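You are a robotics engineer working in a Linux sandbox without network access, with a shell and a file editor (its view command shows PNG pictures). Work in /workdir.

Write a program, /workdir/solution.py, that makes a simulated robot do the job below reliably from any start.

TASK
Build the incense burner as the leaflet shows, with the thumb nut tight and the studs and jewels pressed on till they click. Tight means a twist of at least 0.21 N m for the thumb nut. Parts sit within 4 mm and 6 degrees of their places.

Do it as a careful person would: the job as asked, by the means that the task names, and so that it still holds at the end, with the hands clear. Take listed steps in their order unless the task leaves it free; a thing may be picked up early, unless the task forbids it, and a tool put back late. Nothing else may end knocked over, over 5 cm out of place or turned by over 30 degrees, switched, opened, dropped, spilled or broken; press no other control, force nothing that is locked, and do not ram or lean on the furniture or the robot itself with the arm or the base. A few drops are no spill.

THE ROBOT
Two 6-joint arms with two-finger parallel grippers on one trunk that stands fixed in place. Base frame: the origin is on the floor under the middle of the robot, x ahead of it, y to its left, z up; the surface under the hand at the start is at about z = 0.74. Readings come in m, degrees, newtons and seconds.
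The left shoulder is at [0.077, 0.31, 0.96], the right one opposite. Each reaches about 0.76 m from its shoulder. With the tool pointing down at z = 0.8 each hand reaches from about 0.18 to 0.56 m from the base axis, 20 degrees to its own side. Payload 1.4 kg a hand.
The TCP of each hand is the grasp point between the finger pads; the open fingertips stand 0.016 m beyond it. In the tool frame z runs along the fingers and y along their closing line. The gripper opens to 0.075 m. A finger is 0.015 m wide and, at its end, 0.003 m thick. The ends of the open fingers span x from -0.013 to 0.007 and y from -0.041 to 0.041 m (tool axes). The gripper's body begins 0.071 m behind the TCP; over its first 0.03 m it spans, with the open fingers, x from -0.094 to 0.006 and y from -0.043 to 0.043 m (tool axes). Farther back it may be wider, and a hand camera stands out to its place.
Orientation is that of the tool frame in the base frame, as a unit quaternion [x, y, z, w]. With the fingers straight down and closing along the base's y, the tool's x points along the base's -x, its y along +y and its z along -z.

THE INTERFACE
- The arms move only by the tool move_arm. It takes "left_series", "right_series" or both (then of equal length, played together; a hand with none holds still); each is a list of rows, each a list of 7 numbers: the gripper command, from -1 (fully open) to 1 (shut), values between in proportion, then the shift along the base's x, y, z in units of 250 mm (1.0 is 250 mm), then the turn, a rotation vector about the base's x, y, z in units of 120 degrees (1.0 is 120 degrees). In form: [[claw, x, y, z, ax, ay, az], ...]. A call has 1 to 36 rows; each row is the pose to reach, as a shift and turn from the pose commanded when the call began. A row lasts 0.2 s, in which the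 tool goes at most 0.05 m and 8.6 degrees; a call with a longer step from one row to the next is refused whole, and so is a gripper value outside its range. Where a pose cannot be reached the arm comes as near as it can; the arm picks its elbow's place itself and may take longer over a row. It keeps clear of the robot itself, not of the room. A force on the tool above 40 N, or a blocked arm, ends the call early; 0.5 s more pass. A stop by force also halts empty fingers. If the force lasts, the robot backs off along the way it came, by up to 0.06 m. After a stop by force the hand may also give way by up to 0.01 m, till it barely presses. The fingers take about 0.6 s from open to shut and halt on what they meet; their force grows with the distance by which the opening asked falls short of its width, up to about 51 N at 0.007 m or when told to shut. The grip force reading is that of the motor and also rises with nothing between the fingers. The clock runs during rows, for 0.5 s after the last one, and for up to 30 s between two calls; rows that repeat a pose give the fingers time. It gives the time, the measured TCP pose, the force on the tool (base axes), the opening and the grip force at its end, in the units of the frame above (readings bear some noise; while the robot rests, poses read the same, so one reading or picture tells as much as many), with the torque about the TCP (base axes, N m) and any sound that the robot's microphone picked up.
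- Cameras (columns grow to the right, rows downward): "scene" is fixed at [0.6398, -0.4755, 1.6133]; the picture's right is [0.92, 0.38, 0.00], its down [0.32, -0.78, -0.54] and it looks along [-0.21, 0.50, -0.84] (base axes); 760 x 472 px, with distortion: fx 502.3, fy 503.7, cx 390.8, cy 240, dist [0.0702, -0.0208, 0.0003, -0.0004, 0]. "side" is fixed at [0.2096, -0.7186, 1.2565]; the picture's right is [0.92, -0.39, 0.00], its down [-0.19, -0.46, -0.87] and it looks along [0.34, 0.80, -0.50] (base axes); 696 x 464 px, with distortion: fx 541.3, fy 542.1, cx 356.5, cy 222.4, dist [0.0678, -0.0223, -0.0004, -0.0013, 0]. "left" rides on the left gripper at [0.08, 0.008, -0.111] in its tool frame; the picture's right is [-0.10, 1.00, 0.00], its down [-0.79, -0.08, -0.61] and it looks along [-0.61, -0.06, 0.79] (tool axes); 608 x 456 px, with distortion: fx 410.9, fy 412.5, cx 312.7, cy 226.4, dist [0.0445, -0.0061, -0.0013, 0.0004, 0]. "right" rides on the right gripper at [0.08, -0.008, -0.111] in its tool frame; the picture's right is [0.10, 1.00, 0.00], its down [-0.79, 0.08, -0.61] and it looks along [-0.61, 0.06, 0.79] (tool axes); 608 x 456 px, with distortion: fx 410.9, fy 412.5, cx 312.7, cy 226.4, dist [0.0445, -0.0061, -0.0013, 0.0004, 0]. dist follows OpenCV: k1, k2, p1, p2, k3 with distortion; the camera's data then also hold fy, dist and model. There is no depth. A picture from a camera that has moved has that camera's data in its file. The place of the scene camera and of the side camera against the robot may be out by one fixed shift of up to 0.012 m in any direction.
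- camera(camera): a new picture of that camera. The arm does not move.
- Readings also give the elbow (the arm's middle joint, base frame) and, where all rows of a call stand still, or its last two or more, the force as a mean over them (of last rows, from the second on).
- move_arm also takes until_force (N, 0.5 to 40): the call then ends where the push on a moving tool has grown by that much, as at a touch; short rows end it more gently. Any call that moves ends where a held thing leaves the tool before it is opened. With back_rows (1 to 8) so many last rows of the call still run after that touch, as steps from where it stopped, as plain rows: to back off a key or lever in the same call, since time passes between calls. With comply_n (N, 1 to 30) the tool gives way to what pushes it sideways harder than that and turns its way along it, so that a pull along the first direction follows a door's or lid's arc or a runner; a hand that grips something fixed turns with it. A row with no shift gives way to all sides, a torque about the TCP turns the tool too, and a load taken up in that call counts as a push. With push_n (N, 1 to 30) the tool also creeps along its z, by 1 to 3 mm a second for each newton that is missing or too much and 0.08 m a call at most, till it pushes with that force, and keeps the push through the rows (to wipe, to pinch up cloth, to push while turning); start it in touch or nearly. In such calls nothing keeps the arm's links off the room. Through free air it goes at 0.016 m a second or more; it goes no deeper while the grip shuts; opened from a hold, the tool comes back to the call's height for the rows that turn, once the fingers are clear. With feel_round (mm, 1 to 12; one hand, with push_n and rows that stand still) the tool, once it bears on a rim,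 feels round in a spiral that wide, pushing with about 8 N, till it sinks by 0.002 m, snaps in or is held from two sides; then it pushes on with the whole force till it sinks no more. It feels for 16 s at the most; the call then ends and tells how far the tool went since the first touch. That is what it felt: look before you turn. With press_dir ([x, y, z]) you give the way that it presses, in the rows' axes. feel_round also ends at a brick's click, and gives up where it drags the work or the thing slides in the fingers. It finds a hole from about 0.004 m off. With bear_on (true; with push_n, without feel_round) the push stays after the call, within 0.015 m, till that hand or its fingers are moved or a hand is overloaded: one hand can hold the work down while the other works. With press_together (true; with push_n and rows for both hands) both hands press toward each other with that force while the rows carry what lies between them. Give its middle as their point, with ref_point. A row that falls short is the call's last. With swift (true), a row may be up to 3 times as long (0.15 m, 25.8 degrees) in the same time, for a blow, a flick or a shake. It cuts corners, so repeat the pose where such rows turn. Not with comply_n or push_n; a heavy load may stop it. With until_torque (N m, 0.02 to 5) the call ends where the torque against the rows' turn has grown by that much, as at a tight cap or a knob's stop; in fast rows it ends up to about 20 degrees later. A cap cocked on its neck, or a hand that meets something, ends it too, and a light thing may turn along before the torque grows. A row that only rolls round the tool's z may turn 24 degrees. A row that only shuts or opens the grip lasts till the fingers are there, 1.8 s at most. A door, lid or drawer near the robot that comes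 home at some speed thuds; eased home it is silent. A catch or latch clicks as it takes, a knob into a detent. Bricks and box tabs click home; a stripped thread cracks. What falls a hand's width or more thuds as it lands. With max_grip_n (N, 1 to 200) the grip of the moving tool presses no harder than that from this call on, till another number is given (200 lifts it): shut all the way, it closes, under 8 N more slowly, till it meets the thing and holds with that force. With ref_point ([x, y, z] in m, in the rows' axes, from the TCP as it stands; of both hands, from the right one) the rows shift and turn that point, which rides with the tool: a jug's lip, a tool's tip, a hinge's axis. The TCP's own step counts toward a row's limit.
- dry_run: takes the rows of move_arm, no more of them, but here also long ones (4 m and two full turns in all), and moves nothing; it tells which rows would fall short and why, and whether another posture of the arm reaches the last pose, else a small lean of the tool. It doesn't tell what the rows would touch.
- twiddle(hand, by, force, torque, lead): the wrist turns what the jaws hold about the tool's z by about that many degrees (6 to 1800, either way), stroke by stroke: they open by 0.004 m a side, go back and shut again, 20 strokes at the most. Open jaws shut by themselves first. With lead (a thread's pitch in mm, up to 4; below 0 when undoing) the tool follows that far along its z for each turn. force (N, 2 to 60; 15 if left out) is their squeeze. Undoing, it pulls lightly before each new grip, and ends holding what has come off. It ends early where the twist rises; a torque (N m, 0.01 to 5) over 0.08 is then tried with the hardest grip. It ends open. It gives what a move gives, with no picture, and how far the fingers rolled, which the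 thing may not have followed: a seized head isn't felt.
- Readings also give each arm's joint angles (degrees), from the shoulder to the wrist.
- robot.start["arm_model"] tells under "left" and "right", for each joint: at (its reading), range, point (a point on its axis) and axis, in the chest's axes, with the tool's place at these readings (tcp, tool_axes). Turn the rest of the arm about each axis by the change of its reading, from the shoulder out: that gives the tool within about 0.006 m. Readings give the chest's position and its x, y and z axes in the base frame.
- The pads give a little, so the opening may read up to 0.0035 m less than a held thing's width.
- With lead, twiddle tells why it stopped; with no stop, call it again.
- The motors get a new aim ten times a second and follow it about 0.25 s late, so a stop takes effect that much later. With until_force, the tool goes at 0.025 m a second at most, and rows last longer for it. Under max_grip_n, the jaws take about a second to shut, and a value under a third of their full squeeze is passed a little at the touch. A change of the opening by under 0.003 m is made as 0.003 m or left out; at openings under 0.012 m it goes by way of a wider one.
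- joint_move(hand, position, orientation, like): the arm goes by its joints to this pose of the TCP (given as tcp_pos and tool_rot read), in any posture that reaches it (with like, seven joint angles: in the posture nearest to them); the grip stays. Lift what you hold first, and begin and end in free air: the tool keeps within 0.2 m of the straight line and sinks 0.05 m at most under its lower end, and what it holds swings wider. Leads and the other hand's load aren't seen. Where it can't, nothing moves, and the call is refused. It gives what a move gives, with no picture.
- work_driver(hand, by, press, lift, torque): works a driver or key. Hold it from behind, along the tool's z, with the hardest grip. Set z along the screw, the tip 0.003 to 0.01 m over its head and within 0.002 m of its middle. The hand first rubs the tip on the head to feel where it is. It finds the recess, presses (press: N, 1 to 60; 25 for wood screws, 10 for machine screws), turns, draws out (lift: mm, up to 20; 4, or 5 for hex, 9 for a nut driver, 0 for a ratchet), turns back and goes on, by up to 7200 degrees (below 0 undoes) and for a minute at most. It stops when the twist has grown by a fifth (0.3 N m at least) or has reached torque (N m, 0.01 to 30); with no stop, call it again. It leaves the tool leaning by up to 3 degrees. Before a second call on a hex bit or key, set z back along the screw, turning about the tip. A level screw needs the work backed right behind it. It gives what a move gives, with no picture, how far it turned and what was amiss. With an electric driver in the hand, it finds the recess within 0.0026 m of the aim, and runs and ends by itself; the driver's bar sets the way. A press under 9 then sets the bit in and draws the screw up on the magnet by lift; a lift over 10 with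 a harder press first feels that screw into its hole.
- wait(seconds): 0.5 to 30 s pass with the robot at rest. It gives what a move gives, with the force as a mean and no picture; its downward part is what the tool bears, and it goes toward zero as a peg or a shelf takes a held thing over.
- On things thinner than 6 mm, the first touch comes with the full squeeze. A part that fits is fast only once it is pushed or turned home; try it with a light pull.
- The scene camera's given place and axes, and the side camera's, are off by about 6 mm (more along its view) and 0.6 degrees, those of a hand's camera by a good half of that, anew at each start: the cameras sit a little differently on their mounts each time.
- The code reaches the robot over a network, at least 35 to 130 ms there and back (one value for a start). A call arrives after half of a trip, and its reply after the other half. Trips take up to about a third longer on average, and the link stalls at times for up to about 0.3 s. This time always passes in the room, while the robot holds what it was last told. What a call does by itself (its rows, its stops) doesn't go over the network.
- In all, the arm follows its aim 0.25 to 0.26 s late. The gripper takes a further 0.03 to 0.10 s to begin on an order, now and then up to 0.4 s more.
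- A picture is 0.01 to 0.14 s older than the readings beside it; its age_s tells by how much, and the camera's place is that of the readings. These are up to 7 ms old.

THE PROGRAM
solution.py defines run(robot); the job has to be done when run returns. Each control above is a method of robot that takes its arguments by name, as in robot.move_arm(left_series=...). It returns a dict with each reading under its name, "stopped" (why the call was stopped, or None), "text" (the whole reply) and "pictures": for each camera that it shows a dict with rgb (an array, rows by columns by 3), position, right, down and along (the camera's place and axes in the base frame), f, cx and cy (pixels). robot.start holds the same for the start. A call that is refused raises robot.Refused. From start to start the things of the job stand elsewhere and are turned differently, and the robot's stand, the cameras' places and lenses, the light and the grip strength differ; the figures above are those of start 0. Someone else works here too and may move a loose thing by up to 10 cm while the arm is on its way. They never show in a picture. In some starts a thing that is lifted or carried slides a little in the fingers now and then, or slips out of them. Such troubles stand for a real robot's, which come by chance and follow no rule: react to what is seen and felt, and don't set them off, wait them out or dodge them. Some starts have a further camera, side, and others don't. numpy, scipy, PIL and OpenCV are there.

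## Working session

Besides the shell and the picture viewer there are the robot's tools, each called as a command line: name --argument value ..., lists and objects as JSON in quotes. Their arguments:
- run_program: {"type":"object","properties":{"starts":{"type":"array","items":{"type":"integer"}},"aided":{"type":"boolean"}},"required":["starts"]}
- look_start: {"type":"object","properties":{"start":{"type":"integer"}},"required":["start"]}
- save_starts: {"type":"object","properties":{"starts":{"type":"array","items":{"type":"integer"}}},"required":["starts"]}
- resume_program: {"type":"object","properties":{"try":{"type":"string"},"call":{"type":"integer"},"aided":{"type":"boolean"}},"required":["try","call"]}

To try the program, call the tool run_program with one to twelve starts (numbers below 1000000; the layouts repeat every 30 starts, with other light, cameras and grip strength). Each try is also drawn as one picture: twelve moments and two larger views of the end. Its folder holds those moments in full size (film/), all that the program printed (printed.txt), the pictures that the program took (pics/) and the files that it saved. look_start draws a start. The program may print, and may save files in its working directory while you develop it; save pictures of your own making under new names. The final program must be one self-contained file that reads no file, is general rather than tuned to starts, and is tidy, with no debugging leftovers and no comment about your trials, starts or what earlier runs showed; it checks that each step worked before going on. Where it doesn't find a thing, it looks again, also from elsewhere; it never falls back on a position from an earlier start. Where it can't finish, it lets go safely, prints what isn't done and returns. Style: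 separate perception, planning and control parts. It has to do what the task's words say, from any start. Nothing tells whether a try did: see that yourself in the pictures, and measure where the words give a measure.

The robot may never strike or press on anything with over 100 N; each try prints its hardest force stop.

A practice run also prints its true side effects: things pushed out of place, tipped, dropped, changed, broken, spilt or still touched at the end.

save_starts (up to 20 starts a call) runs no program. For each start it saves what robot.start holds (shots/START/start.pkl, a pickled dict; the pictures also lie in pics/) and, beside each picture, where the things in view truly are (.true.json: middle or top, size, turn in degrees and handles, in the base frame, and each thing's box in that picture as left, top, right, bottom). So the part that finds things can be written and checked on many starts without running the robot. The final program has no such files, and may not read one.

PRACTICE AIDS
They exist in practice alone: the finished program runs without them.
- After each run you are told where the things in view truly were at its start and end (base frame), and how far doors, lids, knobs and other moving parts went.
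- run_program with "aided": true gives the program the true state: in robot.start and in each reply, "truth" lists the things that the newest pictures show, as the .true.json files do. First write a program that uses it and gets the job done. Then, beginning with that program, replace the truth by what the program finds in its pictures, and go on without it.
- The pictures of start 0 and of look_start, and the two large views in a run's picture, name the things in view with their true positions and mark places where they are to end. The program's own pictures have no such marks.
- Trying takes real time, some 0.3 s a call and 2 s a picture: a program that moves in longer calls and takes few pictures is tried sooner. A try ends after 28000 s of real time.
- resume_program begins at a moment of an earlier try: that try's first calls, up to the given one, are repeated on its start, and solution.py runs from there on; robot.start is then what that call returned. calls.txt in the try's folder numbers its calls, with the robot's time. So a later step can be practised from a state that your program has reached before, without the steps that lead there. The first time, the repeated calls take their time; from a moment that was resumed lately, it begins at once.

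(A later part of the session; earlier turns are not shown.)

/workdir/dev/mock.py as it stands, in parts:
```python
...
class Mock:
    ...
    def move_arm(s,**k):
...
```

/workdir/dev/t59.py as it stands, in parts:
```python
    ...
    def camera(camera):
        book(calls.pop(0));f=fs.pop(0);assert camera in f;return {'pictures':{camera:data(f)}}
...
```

resume_program --try "061_start299" --call 121 --aided true

```text
start 299: the program ran to its end; ended at 207 s after 34 calls; force stops 0; side effects: none; picture: runs/062_start299/film.png
truly, at the start (base frame, m): burner foot middle [0.5, -0.082, 0.822], turned -90.0 degrees; brass band middle [0.305, -0.071, 0.745], turned -85.0 degrees; turned bead middle [0.443, 0.054, 0.756], turned 97.0 degrees; brass band middle [0.476, -0.266, 0.745], turned 169.0 degrees; flared neck middle [0.532, 0.323, 0.752], turned 53.0 degrees; square capital middle [0.573, 0.104, 0.753], turned -178.0 degrees; thick washer middle [0.492, 0.15, 0.743], turned -117.0 degrees; burner body middle [0.629, -0.23, 0.79], turned 133.0 degrees; brass liner middle [0.672, -0.418, 0.758], turned 102.0 degrees; iron grate middle [0.316, -0.366, 0.75], turned 95.0 degrees; pierced lid middle [0.326, -0.19, 0.766], turned 101.0 degrees; thumb nut middle [0.436, 0.13, 0.747], turned 44.0 degrees; brass corner stud middle [0.436, -0.181, 0.749], turned 163.0 degrees; red jewel middle [0.517, -0.179, 0.746], turned 1.0 degrees; brass corner stud middle [0.387, -0.061, 0.749], turned 141.0 degrees; red jewel middle [0.375, 0.056, 0.746], turned -111.0 degrees
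truly, at the end (base frame, m): burner foot middle [0.5, -0.082, 0.822], turned -90.0 degrees; brass band middle [0.323, -0.515, 0.745], turned -176.0 degrees; turned bead middle [0.4, 0.22, 0.756], turned 112.0 degrees; brass band middle [0.476, -0.266, 0.745], turned 169.0 degrees; flared neck middle [0.532, 0.323, 0.752], turned 53.0 degrees; square capital middle [0.573, 0.104, 0.753], turned -178.0 degrees; thick washer middle [0.492, 0.15, 0.743], turned -117.0 degrees; burner body middle [0.629, -0.23, 0.79], turned 133.0 degrees; brass liner middle [0.672, -0.418, 0.758], turned 102.0 degrees; iron grate middle [0.316, -0.366, 0.75], turned 95.0 degrees; pierced lid middle [0.326, -0.19, 0.766], turned 101.0 degrees; thumb nut middle [0.436, 0.13, 0.747], turned 44.0 degrees; brass corner stud middle [0.436, -0.181, 0.749], turned 163.0 degrees; red jewel middle [0.517, -0.179, 0.746], turned 1.0 degrees; brass corner stud middle [0.496, -0.335, 0.747], turned 80.0 degrees; red jewel middle [0.375, 0.056, 0.746], turned -111.0 degrees
start t 186.7 tcp [0.4776, -0.3354, 0.7747] F [-2.7, 0.6, -0.9] gap 0.0032 [(None, [0.014, 0.014, 0.022])]
down 1.5 t 187.9 tcp [0.4779, -0.3353, 0.7734] F [-2.2, -0.1, 1.0] gap 0.0032 [(None, [0.014, 0.014, 0.022])]
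down 3.0 t 189.3 tcp [0.4773, -0.3355, 0.7715] F [-1.8, -0.5, -0.3] gap 0.0032 [(None, [0.014, 0.014, 0.022])]
down 4.5 t 190.5 tcp [0.4773, -0.3347, 0.7702] F [-1.4, 0.2, 0.9] gap 0.0032 [(None, [0.014, 0.014, 0.022])]
down 6.0 t 191.7 tcp [0.4778, -0.3351, 0.7698] F [-0.6, -0.3, 0.2] gap 0.0032 [(None, [0.014, 0.014, 0.022])]
down 7.5 t 192.9 tcp [0.4779, -0.3352, 0.7697] F [-0.5, 0.5, 1.4] gap 0.0032 [(None, [0.014, 0.014, 0.022])]
down 9.0 t 194.2 tcp [0.4779, -0.3352, 0.7695] F [-0.6, 0.0, 2.4] gap 0.0032 [(None, [0.014, 0.014, 0.022])]
down 10.5 t 195.4 tcp [0.478, -0.3353, 0.7694] F [-1.6, -0.7, 2.7] gap 0.0032 [(None, [0.014, 0.014, 0.022])]
down 12.0 t 196.6 tcp [0.478, -0.3354, 0.7694] F [-0.3, 0.1, 3.2] gap 0.0032 [(None, [0.014, 0.014, 0.022])]
down 13.5 t 197.8 tcp [0.4782, -0.3349, 0.7693] F [-0.5, 0.0, 3.9] gap 0.0032 [(None, [0.014, 0.014, 0.022])]
down 15.0 t 199.1 tcp [0.4782, -0.3349, 0.7693] F [-0.7, -0.3, 3.2] gap 0.0032 [(None, [0.014, 0.014, 0.022])]
down 16.5 t 200.3 tcp [0.4782, -0.3348, 0.7692] F [-0.8, -0.3, 6.1] gap 0.0032 [(None, [0.014, 0.014, 0.022])]
down 18.0 t 201.5 tcp [0.4782, -0.3351, 0.769] F [-1.0, -0.1, 5.9] gap 0.0032 [(None, [0.014, 0.014, 0.022])]
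down 19.5 t 202.8 tcp [0.4782, -0.335, 0.7689] F [-0.5, 0.2, 7.6] gap 0.0032 [(None, [0.014, 0.014, 0.022])]
down 21.0 t 204.0 tcp [0.4782, -0.3351, 0.7683] F [-1.5, 0.1, 6.8] gap 0.0032 [(None, [0.014, 0.014, 0.022])]
open t 205.4 tcp [0.4771, -0.3351, 0.756] F [0.3, -0.7, 3.7] gap 0.0151 [(None, [0.014, 0.014, 0.022])]
up t 206.6 tcp [0.4762, -0.3342, 0.7856] F [0.1, -0.8, -0.8] gap 0.0151 [(None, [0.014, 0.014, 0.022])]
```

```bash
cd /workdir && cat > solution.py <<'EOF'
import numpy as np
def show(tag, robot, r):
    t = robot.camera(camera='right').get('truth', [])
    s = [{k: v for k, v in e.items() if k not in ('name', 'size')} for e in t if 'corner stud' in str(e.get('name', e))]
    print(tag, 't', r['t'], 'tcp', r['right_tcp_pos'], 'F', r['right_force'], 'gap', r['right_finger_gap'], r['right_grasp_force'], str(s)[:420])
def run(robot):
    show('start', robot, robot.start)
    for k in range(2):
        r = robot.wait(seconds=0.5)
        show('wait', robot, r)
EOF
```

```text
(no output)
```

resume_program --try "061_start299" --call 123 --aided true

```text
start 299: the program ran to its end; ended at 191 s after 5 calls; force stops 0; side effects: bu stud1 is still touched; picture: runs/063_start299/film.png
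truly, at the start (base frame, m): burner foot middle [0.5, -0.082, 0.822], turned -90.0 degrees; brass band middle [0.305, -0.071, 0.745], turned -85.0 degrees; turned bead middle [0.443, 0.054, 0.756], turned 97.0 degrees; brass band middle [0.476, -0.266, 0.745], turned 169.0 degrees; flared neck middle [0.532, 0.323, 0.752], turned 53.0 degrees; square capital middle [0.573, 0.104, 0.753], turned -178.0 degrees; thick washer middle [0.492, 0.15, 0.743], turned -117.0 degrees; burner body middle [0.629, -0.23, 0.79], turned 133.0 degrees; brass liner middle [0.672, -0.418, 0.758], turned 102.0 degrees; iron grate middle [0.316, -0.366, 0.75], turned 95.0 degrees; pierced lid middle [0.326, -0.19, 0.766], turned 101.0 degrees; thumb nut middle [0.436, 0.13, 0.747], turned 44.0 degrees; brass corner stud middle [0.436, -0.181, 0.749], turned 163.0 degrees; red jewel middle [0.517, -0.179, 0.746], turned 1.0 degrees; brass corner stud middle [0.387, -0.061, 0.749], turned 141.0 degrees; red jewel middle [0.375, 0.056, 0.746], turned -111.0 degrees
truly, at the end (base frame, m): burner foot middle [0.5, -0.082, 0.822], turned -90.0 degrees; brass band middle [0.323, -0.515, 0.745], turned -176.0 degrees; turned bead middle [0.4, 0.22, 0.756], turned 112.0 degrees; brass band middle [0.476, -0.266, 0.745], turned 169.0 degrees; flared neck middle [0.532, 0.323, 0.752], turned 53.0 degrees; square capital middle [0.573, 0.104, 0.753], turned -178.0 degrees; thick washer middle [0.492, 0.15, 0.743], turned -117.0 degrees; burner body middle [0.629, -0.23, 0.79], turned 133.0 degrees; brass liner middle [0.672, -0.418, 0.758], turned 102.0 degrees; iron grate middle [0.316, -0.366, 0.75], turned 95.0 degrees; pierced lid middle [0.326, -0.19, 0.766], turned 101.0 degrees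; thumb nut middle [0.436, 0.13, 0.747], turned 44.0 degrees; brass corner stud middle [0.436, -0.181, 0.749], turned 163.0 degrees; red jewel middle [0.517, -0.179, 0.746], turned 1.0 degrees; brass corner stud middle [0.479, -0.333, 0.751], turned 24.0 degrees; red jewel middle [0.375, 0.056, 0.746], turned -111.0 degrees
start t 188.4 tcp [0.4784, -0.3348, 0.7706] F [0.5, -0.2, 0.9] gap 0.0032 52.6 [{'centre': [0.436, -0.181, 0.749], 'yaw': 163.0, 'tilt': 145, 'foot_top_z': [0.736, 0.763]}, {'centre': [0.479, -0.333, 0.751], 'yaw': 24.0, 'tilt': 165, 'foot_top_z': [0.738, 0.764]}]
wait t 189.5 tcp [0.4784, -0.3348, 0.7706] F [-0.6, 0.5, -1.0] gap 0.0032 53.3 [{'centre': [0.436, -0.181, 0.749], 'yaw': 163.0, 'tilt': 145, 'foot_top_z': [0.736, 0.763]}, {'centre': [0.479, -0.333, 0.751], 'yaw': 24.0, 'tilt': 165, 'foot_top_z': [0.738, 0.764]}]
wait t 190.7 tcp [0.4784, -0.3348, 0.7706] F [-0.1, -0.7, -0.1] gap 0.0032 53.0 [{'centre': [0.436, -0.181, 0.749], 'yaw': 163.0, 'tilt': 145, 'foot_top_z': [0.736, 0.763]}, {'centre': [0.479, -0.333, 0.751], 'yaw': 24.0, 'tilt': 165, 'foot_top_z': [0.738, 0.764]}]
```

resume_program --try "061_start299" --call 124 --aided true

```text
start 299: the program ran to its end; ended at 192 s after 5 calls; force stops 0; side effects: none; picture: runs/064_start299/film.png
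truly, at the start (base frame, m): burner foot middle [0.5, -0.082, 0.822], turned -90.0 degrees; brass band middle [0.305, -0.071, 0.745], turned -85.0 degrees; turned bead middle [0.443, 0.054, 0.756], turned 97.0 degrees; brass band middle [0.476, -0.266, 0.745], turned 169.0 degrees; flared neck middle [0.532, 0.323, 0.752], turned 53.0 degrees; square capital middle [0.573, 0.104, 0.753], turned -178.0 degrees; thick washer middle [0.492, 0.15, 0.743], turned -117.0 degrees; burner body middle [0.629, -0.23, 0.79], turned 133.0 degrees; brass liner middle [0.672, -0.418, 0.758], turned 102.0 degrees; iron grate middle [0.316, -0.366, 0.75], turned 95.0 degrees; pierced lid middle [0.326, -0.19, 0.766], turned 101.0 degrees; thumb nut middle [0.436, 0.13, 0.747], turned 44.0 degrees; brass corner stud middle [0.436, -0.181, 0.749], turned 163.0 degrees; red jewel middle [0.517, -0.179, 0.746], turned 1.0 degrees; brass corner stud middle [0.387, -0.061, 0.749], turned 141.0 degrees; red jewel middle [0.375, 0.056, 0.746], turned -111.0 degrees
truly, at the end (base frame, m): burner foot middle [0.5, -0.082, 0.822], turned -90.0 degrees; brass band middle [0.323, -0.515, 0.745], turned -176.0 degrees; turned bead middle [0.4, 0.22, 0.756], turned 112.0 degrees; brass band middle [0.476, -0.266, 0.745], turned 169.0 degrees; flared neck middle [0.532, 0.323, 0.752], turned 53.0 degrees; square capital middle [0.573, 0.104, 0.753], turned -178.0 degrees; thick washer middle [0.492, 0.15, 0.743], turned -117.0 degrees; burner body middle [0.629, -0.23, 0.79], turned 133.0 degrees; brass liner middle [0.672, -0.418, 0.758], turned 102.0 degrees; iron grate middle [0.316, -0.366, 0.75], turned 95.0 degrees; pierced lid middle [0.326, -0.19, 0.766], turned 101.0 degrees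; thumb nut middle [0.436, 0.13, 0.747], turned 44.0 degrees; brass corner stud middle [0.436, -0.181, 0.749], turned 163.0 degrees; red jewel middle [0.517, -0.179, 0.746], turned 1.0 degrees; brass corner stud middle [0.484, -0.332, 0.73], turned 37.0 degrees; red jewel middle [0.375, 0.056, 0.746], turned -111.0 degrees
start t 189.5 tcp [0.4782, -0.3349, 0.7705] F [-0.7, 0.2, -0.2] gap 0.0143 0.1 [{'centre': [0.436, -0.181, 0.749], 'yaw': 163.0, 'tilt': 145, 'foot_top_z': [0.736, 0.763]}, {'centre': [0.483, -0.332, 0.732], 'yaw': 37.0, 'tilt': 180, 'foot_top_z': [0.722, 0.743]}]
wait t 190.7 tcp [0.4782, -0.3349, 0.7705] F [0.6, -0.1, 0.9] gap 0.0143 0.1 [{'centre': [0.436, -0.181, 0.749], 'yaw': 163.0, 'tilt': 145, 'foot_top_z': [0.736, 0.763]}, {'centre': [0.484, -0.332, 0.731], 'yaw': 37.0, 'tilt': 180, 'foot_top_z': [0.72, 0.741]}]
wait t 191.8 tcp [0.4782, -0.3349, 0.7705] F [-0.7, -0.2, 0.8] gap 0.0143 0.0 [{'centre': [0.436, -0.181, 0.749], 'yaw': 163.0, 'tilt': 145, 'foot_top_z': [0.736, 0.763]}, {'centre': [0.484, -0.332, 0.729], 'yaw': 37.0, 'tilt': 180, 'foot_top_z': [0.719, 0.74]}]
```

```bash
cd /workdir && cat > /tmp/diag.py <<'EOF'
import numpy as np
def show(tag, robot, r):
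    t = robot.camera(camera='right').get('truth', [])
    s = [{k: v for k, v in e.items() if k not in ('name', 'size')} for e in t if 'corner stud' in str(e.get('name', e))]
    print(tag, 't', r['t'], 'tcp', r['right_tcp_pos'], 'F', r['right_force'], 'gap', r['right_finger_gap'], r['right_grasp_force'], str(s[1:])[:220])
def run(robot):
    MODE
    r = robot.move_arm(right_series=[[0.616, 0, 0, 0, 0, 0, 0]] * 2)
    show('open', robot, r)
    r = robot.move_arm(right_series=[[0.616, 0, 0, 0.12, 0, 0, 0]] * 3)
    show('up', robot, r)
EOF
sed 's/MODE/robot.wait(seconds=0.7)/' /tmp/diag.py > solution.py
```

```text
(no output)
```

resume_program --try "061_start299" --call 123 --aided true

```text
start 299: the program ran to its end; ended at 192 s after 5 calls; force stops 0; side effects: bu stud1 does not stay where it was left; picture: runs/065_start299/film.png
truly, at the start (base frame, m): burner foot middle [0.5, -0.082, 0.822], turned -90.0 degrees; brass band middle [0.305, -0.071, 0.745], turned -85.0 degrees; turned bead middle [0.443, 0.054, 0.756], turned 97.0 degrees; brass band middle [0.476, -0.266, 0.745], turned 169.0 degrees; flared neck middle [0.532, 0.323, 0.752], turned 53.0 degrees; square capital middle [0.573, 0.104, 0.753], turned -178.0 degrees; thick washer middle [0.492, 0.15, 0.743], turned -117.0 degrees; burner body middle [0.629, -0.23, 0.79], turned 133.0 degrees; brass liner middle [0.672, -0.418, 0.758], turned 102.0 degrees; iron grate middle [0.316, -0.366, 0.75], turned 95.0 degrees; pierced lid middle [0.326, -0.19, 0.766], turned 101.0 degrees; thumb nut middle [0.436, 0.13, 0.747], turned 44.0 degrees; brass corner stud middle [0.436, -0.181, 0.749], turned 163.0 degrees; red jewel middle [0.517, -0.179, 0.746], turned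 1.0 degrees; brass corner stud middle [0.387, -0.061, 0.749], turned 141.0 degrees; red jewel middle [0.375, 0.056, 0.746], turned -111.0 degrees
truly, at the end (base frame, m): burner foot middle [0.5, -0.082, 0.822], turned -90.0 degrees; brass band middle [0.323, -0.515, 0.745], turned -176.0 degrees; turned bead middle [0.4, 0.22, 0.756], turned 112.0 degrees; brass band middle [0.476, -0.266, 0.745], turned 169.0 degrees; flared neck middle [0.532, 0.323, 0.752], turned 53.0 degrees; square capital middle [0.573, 0.104, 0.753], turned -178.0 degrees; thick washer middle [0.492, 0.15, 0.743], turned -117.0 degrees; burner body middle [0.629, -0.23, 0.79], turned 133.0 degrees; brass liner middle [0.672, -0.418, 0.758], turned 102.0 degrees; iron grate middle [0.316, -0.366, 0.75], turned 95.0 degrees; pierced lid middle [0.326, -0.19, 0.766], turned 101.0 degrees; thumb nut middle [0.436, 0.13, 0.747], turned 44.0 degrees; brass corner stud middle [0.436, -0.181, 0.749], turned 163.0 degrees; red jewel middle [0.517, -0.179, 0.746], turned 1.0 degrees; brass corner stud middle [0.483, -0.332, 0.73], turned 37.0 degrees; red jewel middle [0.375, 0.056, 0.746], turned -111.0 degrees
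open t 190.6 tcp [0.4783, -0.335, 0.7706] F [0.1, 0.5, 0.2] gap 0.0143 0.1 [{'centre': [0.483, -0.331, 0.733], 'yaw': 37.0, 'tilt': 180, 'foot_top_z': [0.722, 0.744]}]
up t 191.8 tcp [0.4753, -0.3343, 0.7975] F [0.1, -0.7, -0.7] gap 0.0143 0.1 [{'centre': [0.483, -0.332, 0.73], 'yaw': 37.0, 'tilt': 180, 'foot_top_z': [0.719, 0.741]}]
```

```bash
cd /workdir && sed "s/MODE/show('slack', robot, robot.move_arm(right_series=[[1,0,0,0,0,0,0]]*3, max_grip_n=5))/" /tmp/diag.py > solution.py; grep -n "def tilt_off" -B3 -A14 src/*.py | cut -c1-170; grep -n "def table_seats" -A22 src/j_plans.py; grep -n "def setting" -A32 src/j_plans.py
```

```text
src/f_detect.py-22-                'grate': (127, 180), 'lid': (58, 119)}
src/f_detect.py-23-
src/f_detect.py-24-
src/f_detect.py:25:def tilt_off(name, pose):
src/f_detect.py-26-    """By how many degrees a part is tilted more than in its commonest lie."""
src/f_detect.py-27-    return angle_between(pose[:3, 2], UP) - USUAL_TILTS.get(name, (0,))[0]
src/f_detect.py-28-
src/f_detect.py-29-
src/f_detect.py-30-def _likeness_table():
src/f_detect.py-31-    layers = []
src/f_detect.py-32-    for corners in MATERIAL_CHROMA.values():
src/f_detect.py-33-        outside = np.ones((300, 300), np.uint8)
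src/f_detect.py-34-        cv2.fillPoly(outside, [np.round((np.array(corners) + [0.5, 2.0]) * 100).astype(np.int32)], 0)
src/f_detect.py-35-        layers.append(np.exp(-0.5 * (cv2.distanceTransform(outside, cv2.DIST_L2, 5) / 4.5) ** 2))
src/f_detect.py-36-    return np.stack(layers, -1)
src/f_detect.py-37-
src/f_detect.py-38-
src/f_detect.py-39-LIKENESS = _likeness_table()
293:    def table_seats(self, thing, spots):
294-        return [Seat(thing.name, None, moved(resting(thing.shape, tilt, yaw), spot), HOVER)
295-                for tilt in USUAL_TILTS.get(thing.name, (0,)) for spot in spots
296-                for yaw in (range(-90, 91, 45) if tilt == 90 else range(0, thing.shape.period or 1, 30))]
297-
298-    def makeshift(self, thing, side, grasp, spots):
299-        """The best way to let a thing go just over the table, hanging as nearly right way up as it can."""
300-        options = []
301-        for spot, tilt in itertools.product(spots, (-35, -25, -10, 10, 25, 40, 45, 50)):
302-            attitude = tool_attitude(heading(spot - arm_base(side)), tilt)
303-            pose, balls = attitude @ inverse(grasp.tool), carried(attitude, hand_balls(grasp.width))
304-            lowest = min(apply(pose, thing.shape.cloud)[:, 2].min(), (balls[:, 2] - balls[:, 3]).min() - MM)
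305-            seat = Seat(thing.name, None, moved(pose, spot + UP * (TABLE_Z - lowest)), HOVER, spins=[np.eye(4)])
306-            options.append(Option(lie_cost(thing, grasp, pose), seat=seat))
307-        return cheapest_after(options, lambda o: self.setting(thing, side, grasp, o.seat).cost - o.cost)
308-
309-    def righting(self, thing, picks):
310-        """The pick with which one move can turn a fallen thing farthest toward its usual lie."""
311-        spots = {side: self.free_spots(thing, [side], wanted=2) for side in SIDES}
312-        return cheapest_after(picks, lambda p: self.makeshift(thing, p.side, p.grasp, spots[p.side]).cost)
313-
314-    def straight(self, picks, seat):
315-        return self.carry(picks, seat) or self.pass_over(picks, seat)
227:    def setting(self, thing, side, grasp, seat):
228-        if seat.base is not None and not grasp.seats:
229-            return Option()
230-        station = self.station(self.obstacles(side, self.world.riders(thing)), seat, grasp, 8 * MM)
231-        return station.then(lie_cost(thing, grasp, seat.pose) if seat.base is None else 0.0)
232-
233-    def carry(self, picks, seat):
234-        """The best way for one hand to take a thing and set it on a seat."""
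235-        return cheapest_after(picks, lambda p: self.setting(p.thing, p.side, p.grasp, seat).cost).then(0, seat=seat)
236-
237-    def meeting(self, thing, side, held, seat, samples=2500):
238-        """Where one hand can pass a thing to the other, so that this one can set it on the seat."""
239-        taker, pairs = OTHER[side], []
240-        for grasp in GRASPS[thing.name]:
241-            if grasp.width <= held.width < 20 * MM:  # no room is left for two more fingers
242-                continue
243-            cost = grasp.cost + self.setting(thing, taker, grasp, seat).cost
244-            for spun in map(grasp.spun, spins_of(thing.shape)) if cost < math.inf else ():
245-                relative = inverse(held.tool) @ spun.tool
246-                gap = ball_gaps(carried(relative, hand_balls(spun.width, ARM_GUARD)),
247-                                hand_balls(held.opened(3 * MM), ARM_GUARD)).min()
248-                pairs.append(Option(cost + gap_cost(gap + 2 * MM) + 0.5 * relative[1, 1] ** 2, grasp=spun))
249-        least = cheapest(pairs).cost
250-        pairs = [pair for pair in pairs if pair.cost < least + 1.2]
251-        options, to_part = [], inverse(held.tool)
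252-        low = [self.room.near + 0.06, -0.2, 0.80, 10, 20, -115]
253-        high = [0.52, 0.2, 1.05, 110, 100, 115]
254-        for x, y, z, inward, tilt, roll in self.random.uniform(low, high, (samples if pairs else 0, 6)):
255-            giving = shift(x, y, z) @ tool_attitude(-inward * SIDES[side], tilt) @ turn_z(roll)
256-            cost = self.posture_cost(side, giving, moved(giving, (giving @ to_part)[:3, :3] @ held.away * HOVER))
257-            for pair in self.random.choice(pairs, 4) if cost < 2.5 else ():
258-                pose = giving @ to_part
259-                taking, lift = pose @ pair.grasp.tool, pose[:3, :3] @ pair.grasp.away * HOVER
```

resume_program --try "061_start299" --call 123 --aided true

```text
start 299: the program ran to its end; ended at 192 s after 6 calls; force stops 0; side effects: none; picture: runs/066_start299/film.png
truly, at the start (base frame, m): burner foot middle [0.5, -0.082, 0.822], turned -90.0 degrees; brass band middle [0.305, -0.071, 0.745], turned -85.0 degrees; turned bead middle [0.443, 0.054, 0.756], turned 97.0 degrees; brass band middle [0.476, -0.266, 0.745], turned 169.0 degrees; flared neck middle [0.532, 0.323, 0.752], turned 53.0 degrees; square capital middle [0.573, 0.104, 0.753], turned -178.0 degrees; thick washer middle [0.492, 0.15, 0.743], turned -117.0 degrees; burner body middle [0.629, -0.23, 0.79], turned 133.0 degrees; brass liner middle [0.672, -0.418, 0.758], turned 102.0 degrees; iron grate middle [0.316, -0.366, 0.75], turned 95.0 degrees; pierced lid middle [0.326, -0.19, 0.766], turned 101.0 degrees; thumb nut middle [0.436, 0.13, 0.747], turned 44.0 degrees; brass corner stud middle [0.436, -0.181, 0.749], turned 163.0 degrees; red jewel middle [0.517, -0.179, 0.746], turned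 1.0 degrees; brass corner stud middle [0.387, -0.061, 0.749], turned 141.0 degrees; red jewel middle [0.375, 0.056, 0.746], turned -111.0 degrees
truly, at the end (base frame, m): burner foot middle [0.5, -0.082, 0.822], turned -90.0 degrees; brass band middle [0.323, -0.515, 0.745], turned -176.0 degrees; turned bead middle [0.4, 0.22, 0.756], turned 112.0 degrees; brass band middle [0.476, -0.266, 0.745], turned 169.0 degrees; flared neck middle [0.532, 0.323, 0.752], turned 53.0 degrees; square capital middle [0.573, 0.104, 0.753], turned -178.0 degrees; thick washer middle [0.492, 0.15, 0.743], turned -117.0 degrees; burner body middle [0.629, -0.23, 0.79], turned 133.0 degrees; brass liner middle [0.672, -0.418, 0.758], turned 102.0 degrees; iron grate middle [0.316, -0.366, 0.75], turned 95.0 degrees; pierced lid middle [0.326, -0.19, 0.766], turned 101.0 degrees; thumb nut middle [0.436, 0.13, 0.747], turned 44.0 degrees; brass corner stud middle [0.436, -0.181, 0.749], turned 163.0 degrees; red jewel middle [0.517, -0.179, 0.746], turned 1.0 degrees; brass corner stud middle [0.48, -0.332, 0.731], turned 59.0 degrees; red jewel middle [0.375, 0.056, 0.746], turned -111.0 degrees
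slack t 189.5 tcp [0.4783, -0.335, 0.7706] F [0.3, -0.6, -0.5] gap 0.0039 8.5 [{'centre': [0.479, -0.333, 0.751], 'yaw': 24.0, 'tilt': 165, 'foot_top_z': [0.738, 0.764]}]
open t 190.8 tcp [0.4783, -0.3351, 0.7706] F [0.4, -0.5, -0.2] gap 0.015 0.0 [{'centre': [0.48, -0.33, 0.751], 'yaw': 60.0, 'tilt': 164, 'foot_top_z': [0.738, 0.763]}]
up t 192.0 tcp [0.4775, -0.3345, 0.7973] F [0.2, 0.1, -0.5] gap 0.015 0.1 [{'centre': [0.48, -0.332, 0.734], 'yaw': 59.0, 'tilt': 180, 'foot_top_z': [0.723, 0.745]}]
```

```bash
cd /workdir && cat > solution.py <<'EOF'
def run(robot):
    r = robot.start
    t = robot.camera(camera='right').get('truth', [])
    s = [{k: v for k, v in e.items() if k not in ('name', 'size')} for e in t if 'corner stud' in str(e.get('name', e))]
    print('tcp', r['right_tcp_pos'], r['right_tool_rot'], 'F', r['right_force'], 'gap', r['right_finger_gap'], str(s)[:420])
EOF
python - <<'EOF'
import json,glob,os,numpy as np
d='/workdir/runs/061_start299'
calls=[int(l.split()[0]) for l in open(d+'/calls.txt') if 'camera' in l]
fs=[f for f in sorted(glob.glob(d+'/pics/*.json'),key=lambda f:int(os.path.basename(f).split('_')[0])) if not os.path.basename(f).startswith('000')][-len(calls):]
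for n,f in zip(calls,fs):
    if 105<n<127:
        j=json.load(open(f));print(n,{k:j[k] for k in j if k in('position','right','along')}, 'pitch',round(np.degrees(np.arcsin(-j['along'][2])),1))
EOF
sed -n 15,24p src/f_detect.py; grep -n "def track" -A42 src/h_world.py | head -120
```

```text
109 {'position': [0.455, -0.1595, 0.8772], 'right': [-0.8694, -0.4882, 0.0758], 'along': [-0.4608, 0.7458, -0.4812]} pitch 28.8
111 {'position': [0.4496, -0.162, 0.8507], 'right': [-0.8739, -0.4794, 0.0809], 'along': [-0.4553, 0.7488, -0.4817]} pitch 28.8
114 {'position': [0.4473, -0.1606, 0.8393], 'right': [-0.8733, -0.4801, 0.0833], 'along': [-0.457, 0.7475, -0.482]} pitch 28.8
116 {'position': [0.4525, -0.1587, 0.8731], 'right': [-0.8734, -0.4794, 0.0865], 'along': [-0.4577, 0.7468, -0.4825]} pitch 28.8
119 {'position': [0.3508, -0.3412, 0.8772], 'right': [-0.0421, 0.9991, 0.0044], 'along': [0.8892, 0.0395, -0.4558]} pitch 27.1
121 {'position': [0.3902, -0.3365, 0.8801], 'right': [0.0036, 0.9999, 0.0142], 'along': [0.6577, 0.0083, -0.7532]} pitch 48.9
126 {'position': [0.3914, -0.3357, 0.9048], 'right': [-0.0019, 0.9999, 0.0144], 'along': [0.649, 0.0122, -0.7607]} pitch 49.5
    GREY: [(0.14, 0.03), (0.3, 0.03), (0.3, -0.07), (0.14, -0.05)],
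}

# How a part may lie: the angle of its axis from the vertical; the later ones only after a fall.
USUAL_TILTS = {'stud': (145, 90)}
FALLEN_TILTS = {'stud': (63,), 'jewel': (90, 128, 180), 'band': (90,), 'bead': (45, 90), 'neck': (45, 180),
                'capital': (40, 139, 180), 'nut': (40, 90, 180), 'body': (83.7, 180), 'liner': (62, 180),
                'grate': (127, 180), 'lid': (58, 119)}


140:    def track(self, picture, thing, least_count=0):
141-        """Updates a thing from a picture; tells whether enough of it was seen about where it should be."""
142-        fit, slack = self.fit(picture, thing), 0.0
143-        merit = fit.merit if fit else 0.0
144-        for upset in self._upsets(thing):
145-            wider = merit < 0.7 and self.fit(picture, thing, upset)
146-            if wider and wider.merit > max(merit, self.LEAST_MERIT - 0.05) + 0.09 + 3 / wider.count:
147-                fit, merit, slack = wider, wider.merit, upset
148-        seen = merit > self.LEAST_MERIT and fit.count * (merit - self.LEAST_MERIT) > least_count
149-        if seen:
150-            self.belief.loosen(thing, slack)
151-            self.accept(picture, thing, fit)
152-        return seen
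153-
154-    def recognise(self, picture, thing):
155-        """Tracks a large, well-attested part; where the search is wide, a few edges could be any part's."""
156-        _, covariance = self.belief.expect(thing, self.cameras[picture.name])
157-        wide = np.trace(covariance[:3, :3]) > (12 * MM) ** 2
158-        return thing.evidence > 5 and thing.shape.size > 0.03 and self.track(picture, thing, 18 * wide)
159-
160-    def holds(self, picture, thing):
161-        """Tracks a held thing; false only where the picture plainly shows that it is not in the fingers."""
162-        if self.track(picture, thing):
163-            return True
164-        fit = self.fit(picture, thing, *self._upsets(thing))
165-        return fit is not None and fit.merit > 0.3
166-
167:    def track_foot(self, picture):
168-        """From afar, a few edges that show past an arm are not trusted."""
169-        return any([self.track(picture, thing, 0 if picture.name in SIDES else 12) for thing in self.landmarks()])
170-
171-    def rests_at(self, thing, base, plane):
172-        """Takes in that a thing's origin lies in the xy plane of a pose on another thing."""
173-        self.belief.observe(thing, base, plane, np.pad(np.outer(plane[:3, 2], plane[:3, 2]), (0, 3)) / (0.2 * MM) ** 2)
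174-
175-    def table_view(self, picture):
176-        camera = self.cameras[picture.name].pose
177-        blocked = np.zeros((picture.height, picture.width), np.uint8)
178-        for *centre, radius in carried(inverse(camera), self._other_arms(picture)):
179-            if centre[2] > 0.6 * norm(centre):
180-                pixel = picture.project(np.array(centre))
181-                cv2.circle(blocked, (int(pixel[0]), int(pixel[1])), int(picture.focal[0] * radius / centre[2] + 3), 1, -1)
182-        return TableView(picture, camera, blocked > 0)
183-
184-    def tilts(self, name):
185-        return USUAL_TILTS.get(name, (0,)) + (FALLEN_TILTS.get(name, ()) if name in self.fallen else ())
186-
187-    def _examine(self, picture, view, shape, proposed, through):
188-        """Fits a proposal's outline, that of a tilted part in its likeliest lies; gives the score and the fit."""
189-        camera, found = self.cameras[picture.name], [(0.0, 0.0, None)]
190-        lies = view.likely_lies(shape, self.tilts(shape.name), through) if is_tilted(proposed) else [(1, proposed, through)]
191-        for rating, rest, ray in lies:
192-            trial = Thing(shape, moved(rest, view.places(shape, rest, ray)))
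193-            self.belief.add(trial, lying_spread(shape, rest, 100, 15 if shape.size < 0.02 else 7))
194-            pose, covariance = self.belief.expect(trial, camera)
195-            self.belief.remove(trial)
196-            information = np.linalg.inv(covariance + self.MODEL_ERROR)
197-            information[:3, :3] += (np.eye(3) - np.outer(ray, ray)) / (shape.radius / 9 + 1 * MM) ** 2
198-            others = [other for other in self.things if norm(other.middle - trial.middle) > 0.8 * other.shape.size + 0.01]
199-            fit = fit_outline(picture, self._outline_source(picture, shape, others), pose, np.linalg.inv(information), 2)
200-            score = view.score(shape, fit) * rating ** 2
201-            odds = 1.4 if shape.name not in self.fallen and abs(tilt_off(shape.name, rest)) < 5 else 1.0
202-            found.append((score * odds, score, fit))
203-        return max(found, key=lambda entry: entry[0])[1:]
204-
205-    def lies_otherwise(self, picture, thing):
206-        """Whether a near picture shows a part lying another way round than was thought; if so, that is booked."""
207-        shape, tilted = thing.shape, is_tilted(thing.pose)
208-        if not tilted and 180 not in self.tilts(thing.name):
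209-            return False
```

resume_program --try "061_start299" --call 116 --aided true

```text
start 299: the program ran to its end; ended at 177 s after 1 calls; force stops 0; side effects: bu stud1 is still touched; picture: runs/067_start299/film.png
truly, at the start (base frame, m): burner foot middle [0.5, -0.082, 0.822], turned -90.0 degrees; brass band middle [0.305, -0.071, 0.745], turned -85.0 degrees; turned bead middle [0.443, 0.054, 0.756], turned 97.0 degrees; brass band middle [0.476, -0.266, 0.745], turned 169.0 degrees; flared neck middle [0.532, 0.323, 0.752], turned 53.0 degrees; square capital middle [0.573, 0.104, 0.753], turned -178.0 degrees; thick washer middle [0.492, 0.15, 0.743], turned -117.0 degrees; burner body middle [0.629, -0.23, 0.79], turned 133.0 degrees; brass liner middle [0.672, -0.418, 0.758], turned 102.0 degrees; iron grate middle [0.316, -0.366, 0.75], turned 95.0 degrees; pierced lid middle [0.326, -0.19, 0.766], turned 101.0 degrees; thumb nut middle [0.436, 0.13, 0.747], turned 44.0 degrees; brass corner stud middle [0.436, -0.181, 0.749], turned 163.0 degrees; red jewel middle [0.517, -0.179, 0.746], turned 1.0 degrees; brass corner stud middle [0.387, -0.061, 0.749], turned 141.0 degrees; red jewel middle [0.375, 0.056, 0.746], turned -111.0 degrees
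truly, at the end (base frame, m): burner foot middle [0.5, -0.082, 0.822], turned -90.0 degrees; brass band middle [0.323, -0.515, 0.745], turned -176.0 degrees; turned bead middle [0.4, 0.22, 0.756], turned 112.0 degrees; brass band middle [0.476, -0.266, 0.745], turned 169.0 degrees; flared neck middle [0.532, 0.323, 0.752], turned 53.0 degrees; square capital middle [0.573, 0.104, 0.753], turned -178.0 degrees; thick washer middle [0.492, 0.15, 0.743], turned -117.0 degrees; burner body middle [0.629, -0.23, 0.79], turned 133.0 degrees; brass liner middle [0.672, -0.418, 0.758], turned 102.0 degrees; iron grate middle [0.316, -0.366, 0.75], turned 95.0 degrees; pierced lid middle [0.326, -0.19, 0.766], turned 101.0 degrees; thumb nut middle [0.436, 0.13, 0.747], turned 44.0 degrees; brass corner stud middle [0.436, -0.181, 0.749], turned 163.0 degrees; red jewel middle [0.517, -0.179, 0.746], turned 1.0 degrees; brass corner stud middle [0.392, -0.058, 0.783], turned 142.0 degrees; red jewel middle [0.375, 0.056, 0.746], turned -111.0 degrees
tcp [0.3903, -0.0581, 0.8038] [0.812, -0.546, -0.197, -0.057] F [-0.9, -0.6, -0.4] gap 0.0032 [{'centre': [0.436, -0.181, 0.749], 'yaw': 163.0, 'tilt': 145, 'foot_top_z': [0.736, 0.763]}, {'centre': [0.392, -0.058, 0.783], 'yaw': 142.0, 'tilt': 145, 'foot_top_z': [0.769, 0.796]}]
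```

```bash
cd /workdir && cp dev/solution_061.py solution.py && sed -n 84,139p src/h_world.py; sed -n 205,255p src/h_world.py
```

```text
    def ghosts(self):
        """Things that were lost from sight, and may yet be where they were."""
        return [lost for name, lost in self.last_seen.items() if len(self.attested(name)) < COUNTS[name]
                and all(norm(thing.middle - lost.middle) > 0.05 + 2 * lost.shape.size for thing in self.named(name))]

    def _other_arms(self, picture):
        return np.concatenate([hand.balls() for side, hand in self.hands.items() if side != picture.name])

    def _outline_source(self, picture, shape, others):
        """A function from a pose in the camera's frame to those edges of the shape that are in sight."""
        camera, balls = self.cameras[picture.name].pose, self._other_arms(picture) + [0, 0, 0, 1.2 * MM]
        eye = camera[:3, 3]

        def outline_at(pose):
            model = shape.outline(inverse(pose)[:3, 3])
            points = apply(camera @ pose, model[0])
            seen = picture.shows(apply(pose, model[0])) & ~behind_balls(eye, points, balls)
            lifted = points + unit(eye - points) * 1.5 * MM
            for other in others:
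                near = seen & behind_balls(eye, eye + 2 * (points - eye), np.append(other.middle, other.shape.size)[None])
                if near.any():
                    to_other = inverse(other.pose)
                    seen[near] = ~other.shape.hides(apply(to_other, eye), apply(to_other, lifted[near]))
            return [column[seen] for column in model]
        return outline_at

    def fit(self, picture, thing, slack=0.0):
        """Fits a thing's outline near its expected pose; `slack` is a covariance that widens the search."""
        self.belief.loosen(thing, slack)
        expected, covariance = self.belief.expect(thing, self.cameras[picture.name])
        self.belief.loosen(thing, -slack)
        if picture.shows(apply(expected, thing.shape.cloud)).sum() < 4:
            return None
        others = [other for other in self.things if other is not thing]
        return fit_outline(picture, self._outline_source(picture, thing.shape, others), expected,
                           covariance + self.MODEL_ERROR)

    def accept(self, picture, thing, fit):
        """Takes a fit in. How large a held thing looks tells less about its distance than the grasp does."""
        doubt = np.append(fit.pose[:3, 3], np.zeros(3)) * self.SIZE_ERROR * isinstance(thing.parent, Hand)
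        soften = np.linalg.inv(np.eye(6) + fit.information @ (self.MODEL_ERROR / 4 + np.outer(doubt, doubt)))
        pose = thing.shape.alike(fit.pose, inverse(self.cameras[picture.name].pose) @ thing.pose)
        self.belief.observe(thing, self.cameras[picture.name], pose, soften @ fit.information, soften @ fit.pull)

    def _upsets(self, thing):
        """How a thing might be displaced: slid in the fingers, pushed on the table, or fallen against something."""
        if isinstance(thing.parent, Hand):
            slide = np.append(thing.parent.pose[2, :3] * [1, 0, 1] * max(2 * MM, thing.shape.size / 14), np.zeros(3))
            return [np.outer(slide, slide) + self.slack(thing, spread([1.8, 0.3, 1.8], [2, 8, 2]))]
        if thing.parent is not None:
            return []
        pushed = lying_spread(thing.shape, thing.pose, 5, 6)
        propped = pushed + np.diag(spread([0, 0, 4], [10, 10, 0]) ** 2)
        may_be_propped = self.is_loose(thing) and thing.name in self.fallen and thing.shape.radius > 12 * MM
        return [pushed, propped] if may_be_propped else [pushed]

    def lies_otherwise(self, picture, thing):
        """Whether a near picture shows a part lying another way round than was thought; if so, that is booked."""
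        shape, tilted = thing.shape, is_tilted(thing.pose)
        if not tilted and 180 not in self.tilts(thing.name):
            return False
        view = self.table_view(picture)
        ray = unit(apply(inverse(view.camera) @ thing.pose, shape.bulk.mean(0)))
        rival = thing.pose if tilted else resting(shape, 180 * (thing.pose[2, 2] > 0), heading(thing.pose[:3, 0]))
        (score, fit), present = self._examine(picture, view, shape, rival, ray), self.fit(picture, thing)
        if not fit or not present or angle_between((view.camera @ fit.pose)[:3, 2], thing.pose[:3, 2]) < 20:
            return False
        if tilted:
            better = score > max(self.LEAST_MERIT, 1.25 * view.score(shape, present))
        else:
            better = score > 0.2 and fit.merit > max(self.LEAST_MERIT, present.merit * present.count / fit.count)
        if better:
            self.lay(thing, view.camera @ fit.pose, 10, 20)
            self.accept(picture, thing, fit)
        return better

    def _enter(self, picture, shape, score, fit):
        """Books a recognised part, as a known one if one lies there."""
        camera = self.cameras[picture.name]
        pose, look = camera.pose @ fit.pose, picture.focal[0] * shape.radius / norm(fit.pose[:3, 3])
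        for thing in self.candidates:
            if thing.shape is shape and self.is_loose(thing):
                expected, covariance = self.belief.expect(thing, camera)
                away = twist_between(expected, shape.alike(fit.pose, expected))
                if norm(away[:3]) < 3 * math.sqrt(np.trace(covariance[:3, :3])) + shape.radius + 5 * MM:
                    break
        else:
            thing = self.belief.add(Thing(shape, pose), lying_spread(shape, pose, 50, 20))
            self.candidates.append(thing)
            away, covariance = np.zeros(6), 0
        agrees = away @ np.linalg.solve(covariance + np.diag(spread(1.5, 2) ** 2), away) < 25
        if not thing.evidence or (not agrees and look > 0.7 * thing.closest_look):
            self.lay(thing, pose, 50, 20)
            agrees = True
        if agrees:
            self.accept(picture, thing, fit)
        thing.evidence += score ** 3 * min(look, 25)
        thing.closest_look = max(thing.closest_look, look)

    def lay(self, thing, pose, shift_mm, turn_deg):
        """Takes a thing to lie on the table, in the resting pose that is nearest to `pose`."""
        shape, tilt = thing.shape, angle_between(pose[:3, 2], UP)
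        tilt = min(USUAL_TILTS.get(shape.name, (0,)) + FALLEN_TILTS.get(shape.name, ()), key=lambda t: abs(t - tilt))
        rest = resting(shape, tilt, heading(pose[:3, 0] if tilt in (0, 180) else pose[:3, 2]))
        rest = shape.alike(moved(rest, apply(pose, shape.centre) * [1, 1, 0]), pose)
        self.belief.reset(thing, None, rest, lying_spread(shape, rest, shift_mm, turn_deg))
```

```bash
cd /workdir && sed -n 1,50p src/h_world.py; grep -n "class Picture" -A42 src/e_picture.py; grep -n "def observe" -A22 src/g_belief.py; cat runs/061_start299/pics/000_right.json | head -c 700; ls runs/061_start299/pics | sed -n 1,14p | tr '\n' ' '
```

```text
def behind_balls(eye, points, balls):
    """Which points are hidden from the eye by any of the balls."""
    sight, centres = points - eye, balls[:, :3] - eye
    length = np.linalg.norm(sight, axis=1, keepdims=True)
    along = (sight / length) @ centres.T
    return (((centres ** 2).sum(1) - along ** 2 < balls[:, 3] ** 2) & (along > 0) & (along < length)).any(1)


def sliding(shift_mm, turn_deg):
    """Covariance of a thing that may slide and turn on a level support."""
    return np.diag(spread([shift_mm, shift_mm, 0], [0, 0, turn_deg]) ** 2)


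class World:
    """The arms, the cameras, the things and the table, as far as the pictures have shown them."""

    CELL = 0.01
    MODEL_ERROR = np.diag(spread(0.25, 0.15) ** 2)
    SIZE_ERROR = 0.03
    JOINT_PLAY = np.diag(np.radians([0.05, 0.03, 0.03, 0.08, 0.15, 0.15]) ** 2)
    JOINT_DRIFT = np.eye(6) * math.radians(0.12) ** 2
    LEAST_MERIT = 0.45

    def __init__(self):
        self.belief = Belief()
        self.hands = {side: Hand(side) for side in SIDES}
        for hand in self.hands.values():
            self.belief.add(hand.parent, np.diag(spread([8, 8, 3.5], 0.6) ** 2))
            self.belief.add(hand, np.diag(np.radians([0.3, 0.5, 0.5, 2.9, 1.7, 2.5]) ** 2))
        self.cameras, self.candidates, self.things = {}, [], []
        self.foot, self.fallen, self.clicked, self.last_seen = None, set(), set(), {}
        axes = [np.arange(low, high, self.CELL) for low, high in WORK_AREA.T]
        self.cells = np.stack(np.meshgrid(*axes, [TABLE_Z], indexing='ij'), -1)[:, :, 0]
        self.seen_bare = np.zeros(self.cells.shape[:2], int)

    def read_arm(self, side, joints, gap):
        hand = self.hands[side]
        travel = np.abs(joints - hand.joints).max()
        hand.gap = gap
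        hand.read(joints)
        self.belief.loosen(hand, min(1.0, travel / 0.3) * self.JOINT_PLAY + min(1.0, travel / 40) * self.JOINT_DRIFT)
        self.belief.loosen(hand.parent, min(1.0, travel / 40) * np.diag(spread(0.6, 0) ** 2))

    def touched(self, side):
        """Allows for what a touch on the work does to the arm's joints, the foot and the square parts on it."""
        self.belief.loosen(self.hands[side], 6 * self.JOINT_PLAY + self.JOINT_DRIFT)
        for thing in self.landmarks():
            play = 0.7 if thing is self.foot else 0.08 if thing.parent is self.foot else 0.3
            self.belief.loosen(thing, sliding(play, 0.7))

6:class Picture:
7-    """One camera picture with its lens and its nominal place."""
8-
9-    def __init__(self, name, data):
10-        self.name = name
11-        self.focal = np.array([data['f'], data.get('fy', data['f'])], float)
12-        self.middle = np.array([data['cx'], data['cy']], float)
13-        self.distortion = np.array(data.get('dist', np.zeros(5)), float)
14-        self.nominal = shift(*data['position'])
15-        u, _, vt = np.linalg.svd(np.array([data['right'], data['down'], data['along']], float).T)
16-        self.nominal[:3, :3] = u @ vt
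17-        rgb = np.asarray(data['rgb'], np.float32)
18-        self.height, self.width = rgb.shape[:2]
19-        self.rgb = cv2.GaussianBlur(rgb, (0, 0), 0.7)
20-        self.finger_gap = None
21-        self.mount = None
22-        self.finger_masks = {}
23-
24-    def project(self, points):
25-        """Pixels of points given in the camera's frame."""
26-        flat = points[..., :2] / np.maximum(points[..., 2:], 1e-3)
27-        x, y = flat[..., 0], flat[..., 1]
28-        k1, k2, p1, p2 = self.distortion[:4]
29-        r2 = np.minimum(x * x + y * y, 2.0)
30-        radial = 1 + r2 * (k1 + k2 * r2)
31-        bent = np.stack([x * radial + 2 * p1 * x * y + p2 * (r2 + 2 * x * x),
32-                         y * radial + 2 * p2 * x * y + p1 * (r2 + 2 * y * y)], -1)
33-        return bent * self.focal + self.middle
34-
35-    def rays(self, pixels):
36-        """Unit directions, in the camera's frame, through pixels."""
37-        rays = np.ones(np.shape(pixels)[:-1] + (3,))
38-        rays[..., :2] = (pixels - self.middle) / self.focal
39-        for _ in range(3):
40-            rays[..., :2] += (pixels - self.project(rays)) / self.focal
41-        return unit(rays)
42-
43-    def contains(self, pixels, border=2):
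44-        return ((pixels >= border) & (pixels <= [self.width - 1 - border, self.height - 1 - border])).all(-1)
45-
46-    def lookup(self, image, pixels):
47-        columns = np.clip(pixels[..., 0] + 0.5, 0, self.width - 1).astype(int)
48-        return image[np.clip(pixels[..., 1] + 0.5, 0, self.height - 1).astype(int), columns]
125:    def observe(self, frame, base, pose, information, pull=0.0):
126-        """Takes in a measurement of one frame's pose in another."""
127-        applied = np.zeros(len(self.covariance))
128-        for _ in range(3):
129-            expected, jacobian = self._relative(frame, base)
130-            shared = self.covariance @ jacobian.T
131-            gain = shared @ np.linalg.inv(np.eye(6) + information @ jacobian @ shared)
132-            change = gain @ (information @ (twist_between(expected, pose) + jacobian @ applied) + pull)
133-            for each, step in zip(self.frames, (change - applied).reshape(-1, 6)):
134-                each.correct(step)
135-            applied = change
136-        self.covariance -= gain @ information @ shared.T
137-        self.covariance = (self.covariance + self.covariance.T) / 2
138-
139-    def attach(self, frame, parent):
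140-        """Lets a frame ride on another one from now on, where it is."""
141-        local, jacobian = self._relative(frame, parent)
142-        slot = self._slot(frame)
143-        self.covariance[slot] = jacobian @ self.covariance
144-        self.covariance[:, slot] = self.covariance @ jacobian.T
145-        frame.parent, frame.local = parent, local
146-
147-
{"position": [0.2494, -0.226, 1.0767], "right": [-0.0941, 0.9955, 0.0035], "down": [0.7861, 0.0722, 0.6139], "along": [0.6109, 0.0605, -0.7893], "f": 410.9, "cx": 312.7, "cy": 226.4, "fy": 412.5, "dist": [0.0445, -0.0061, -0.0013, 0.0004, 0], "model": "radial", "age_s": 0.028}000_left.json 000_left.png 000_right.json 000_right.png 000_scene.json 000_scene.png 000_side.json 000_side.png 002_left.json 002_left.png 006_right.json 006_right.png 008_scene.json 008_scene.png 
```

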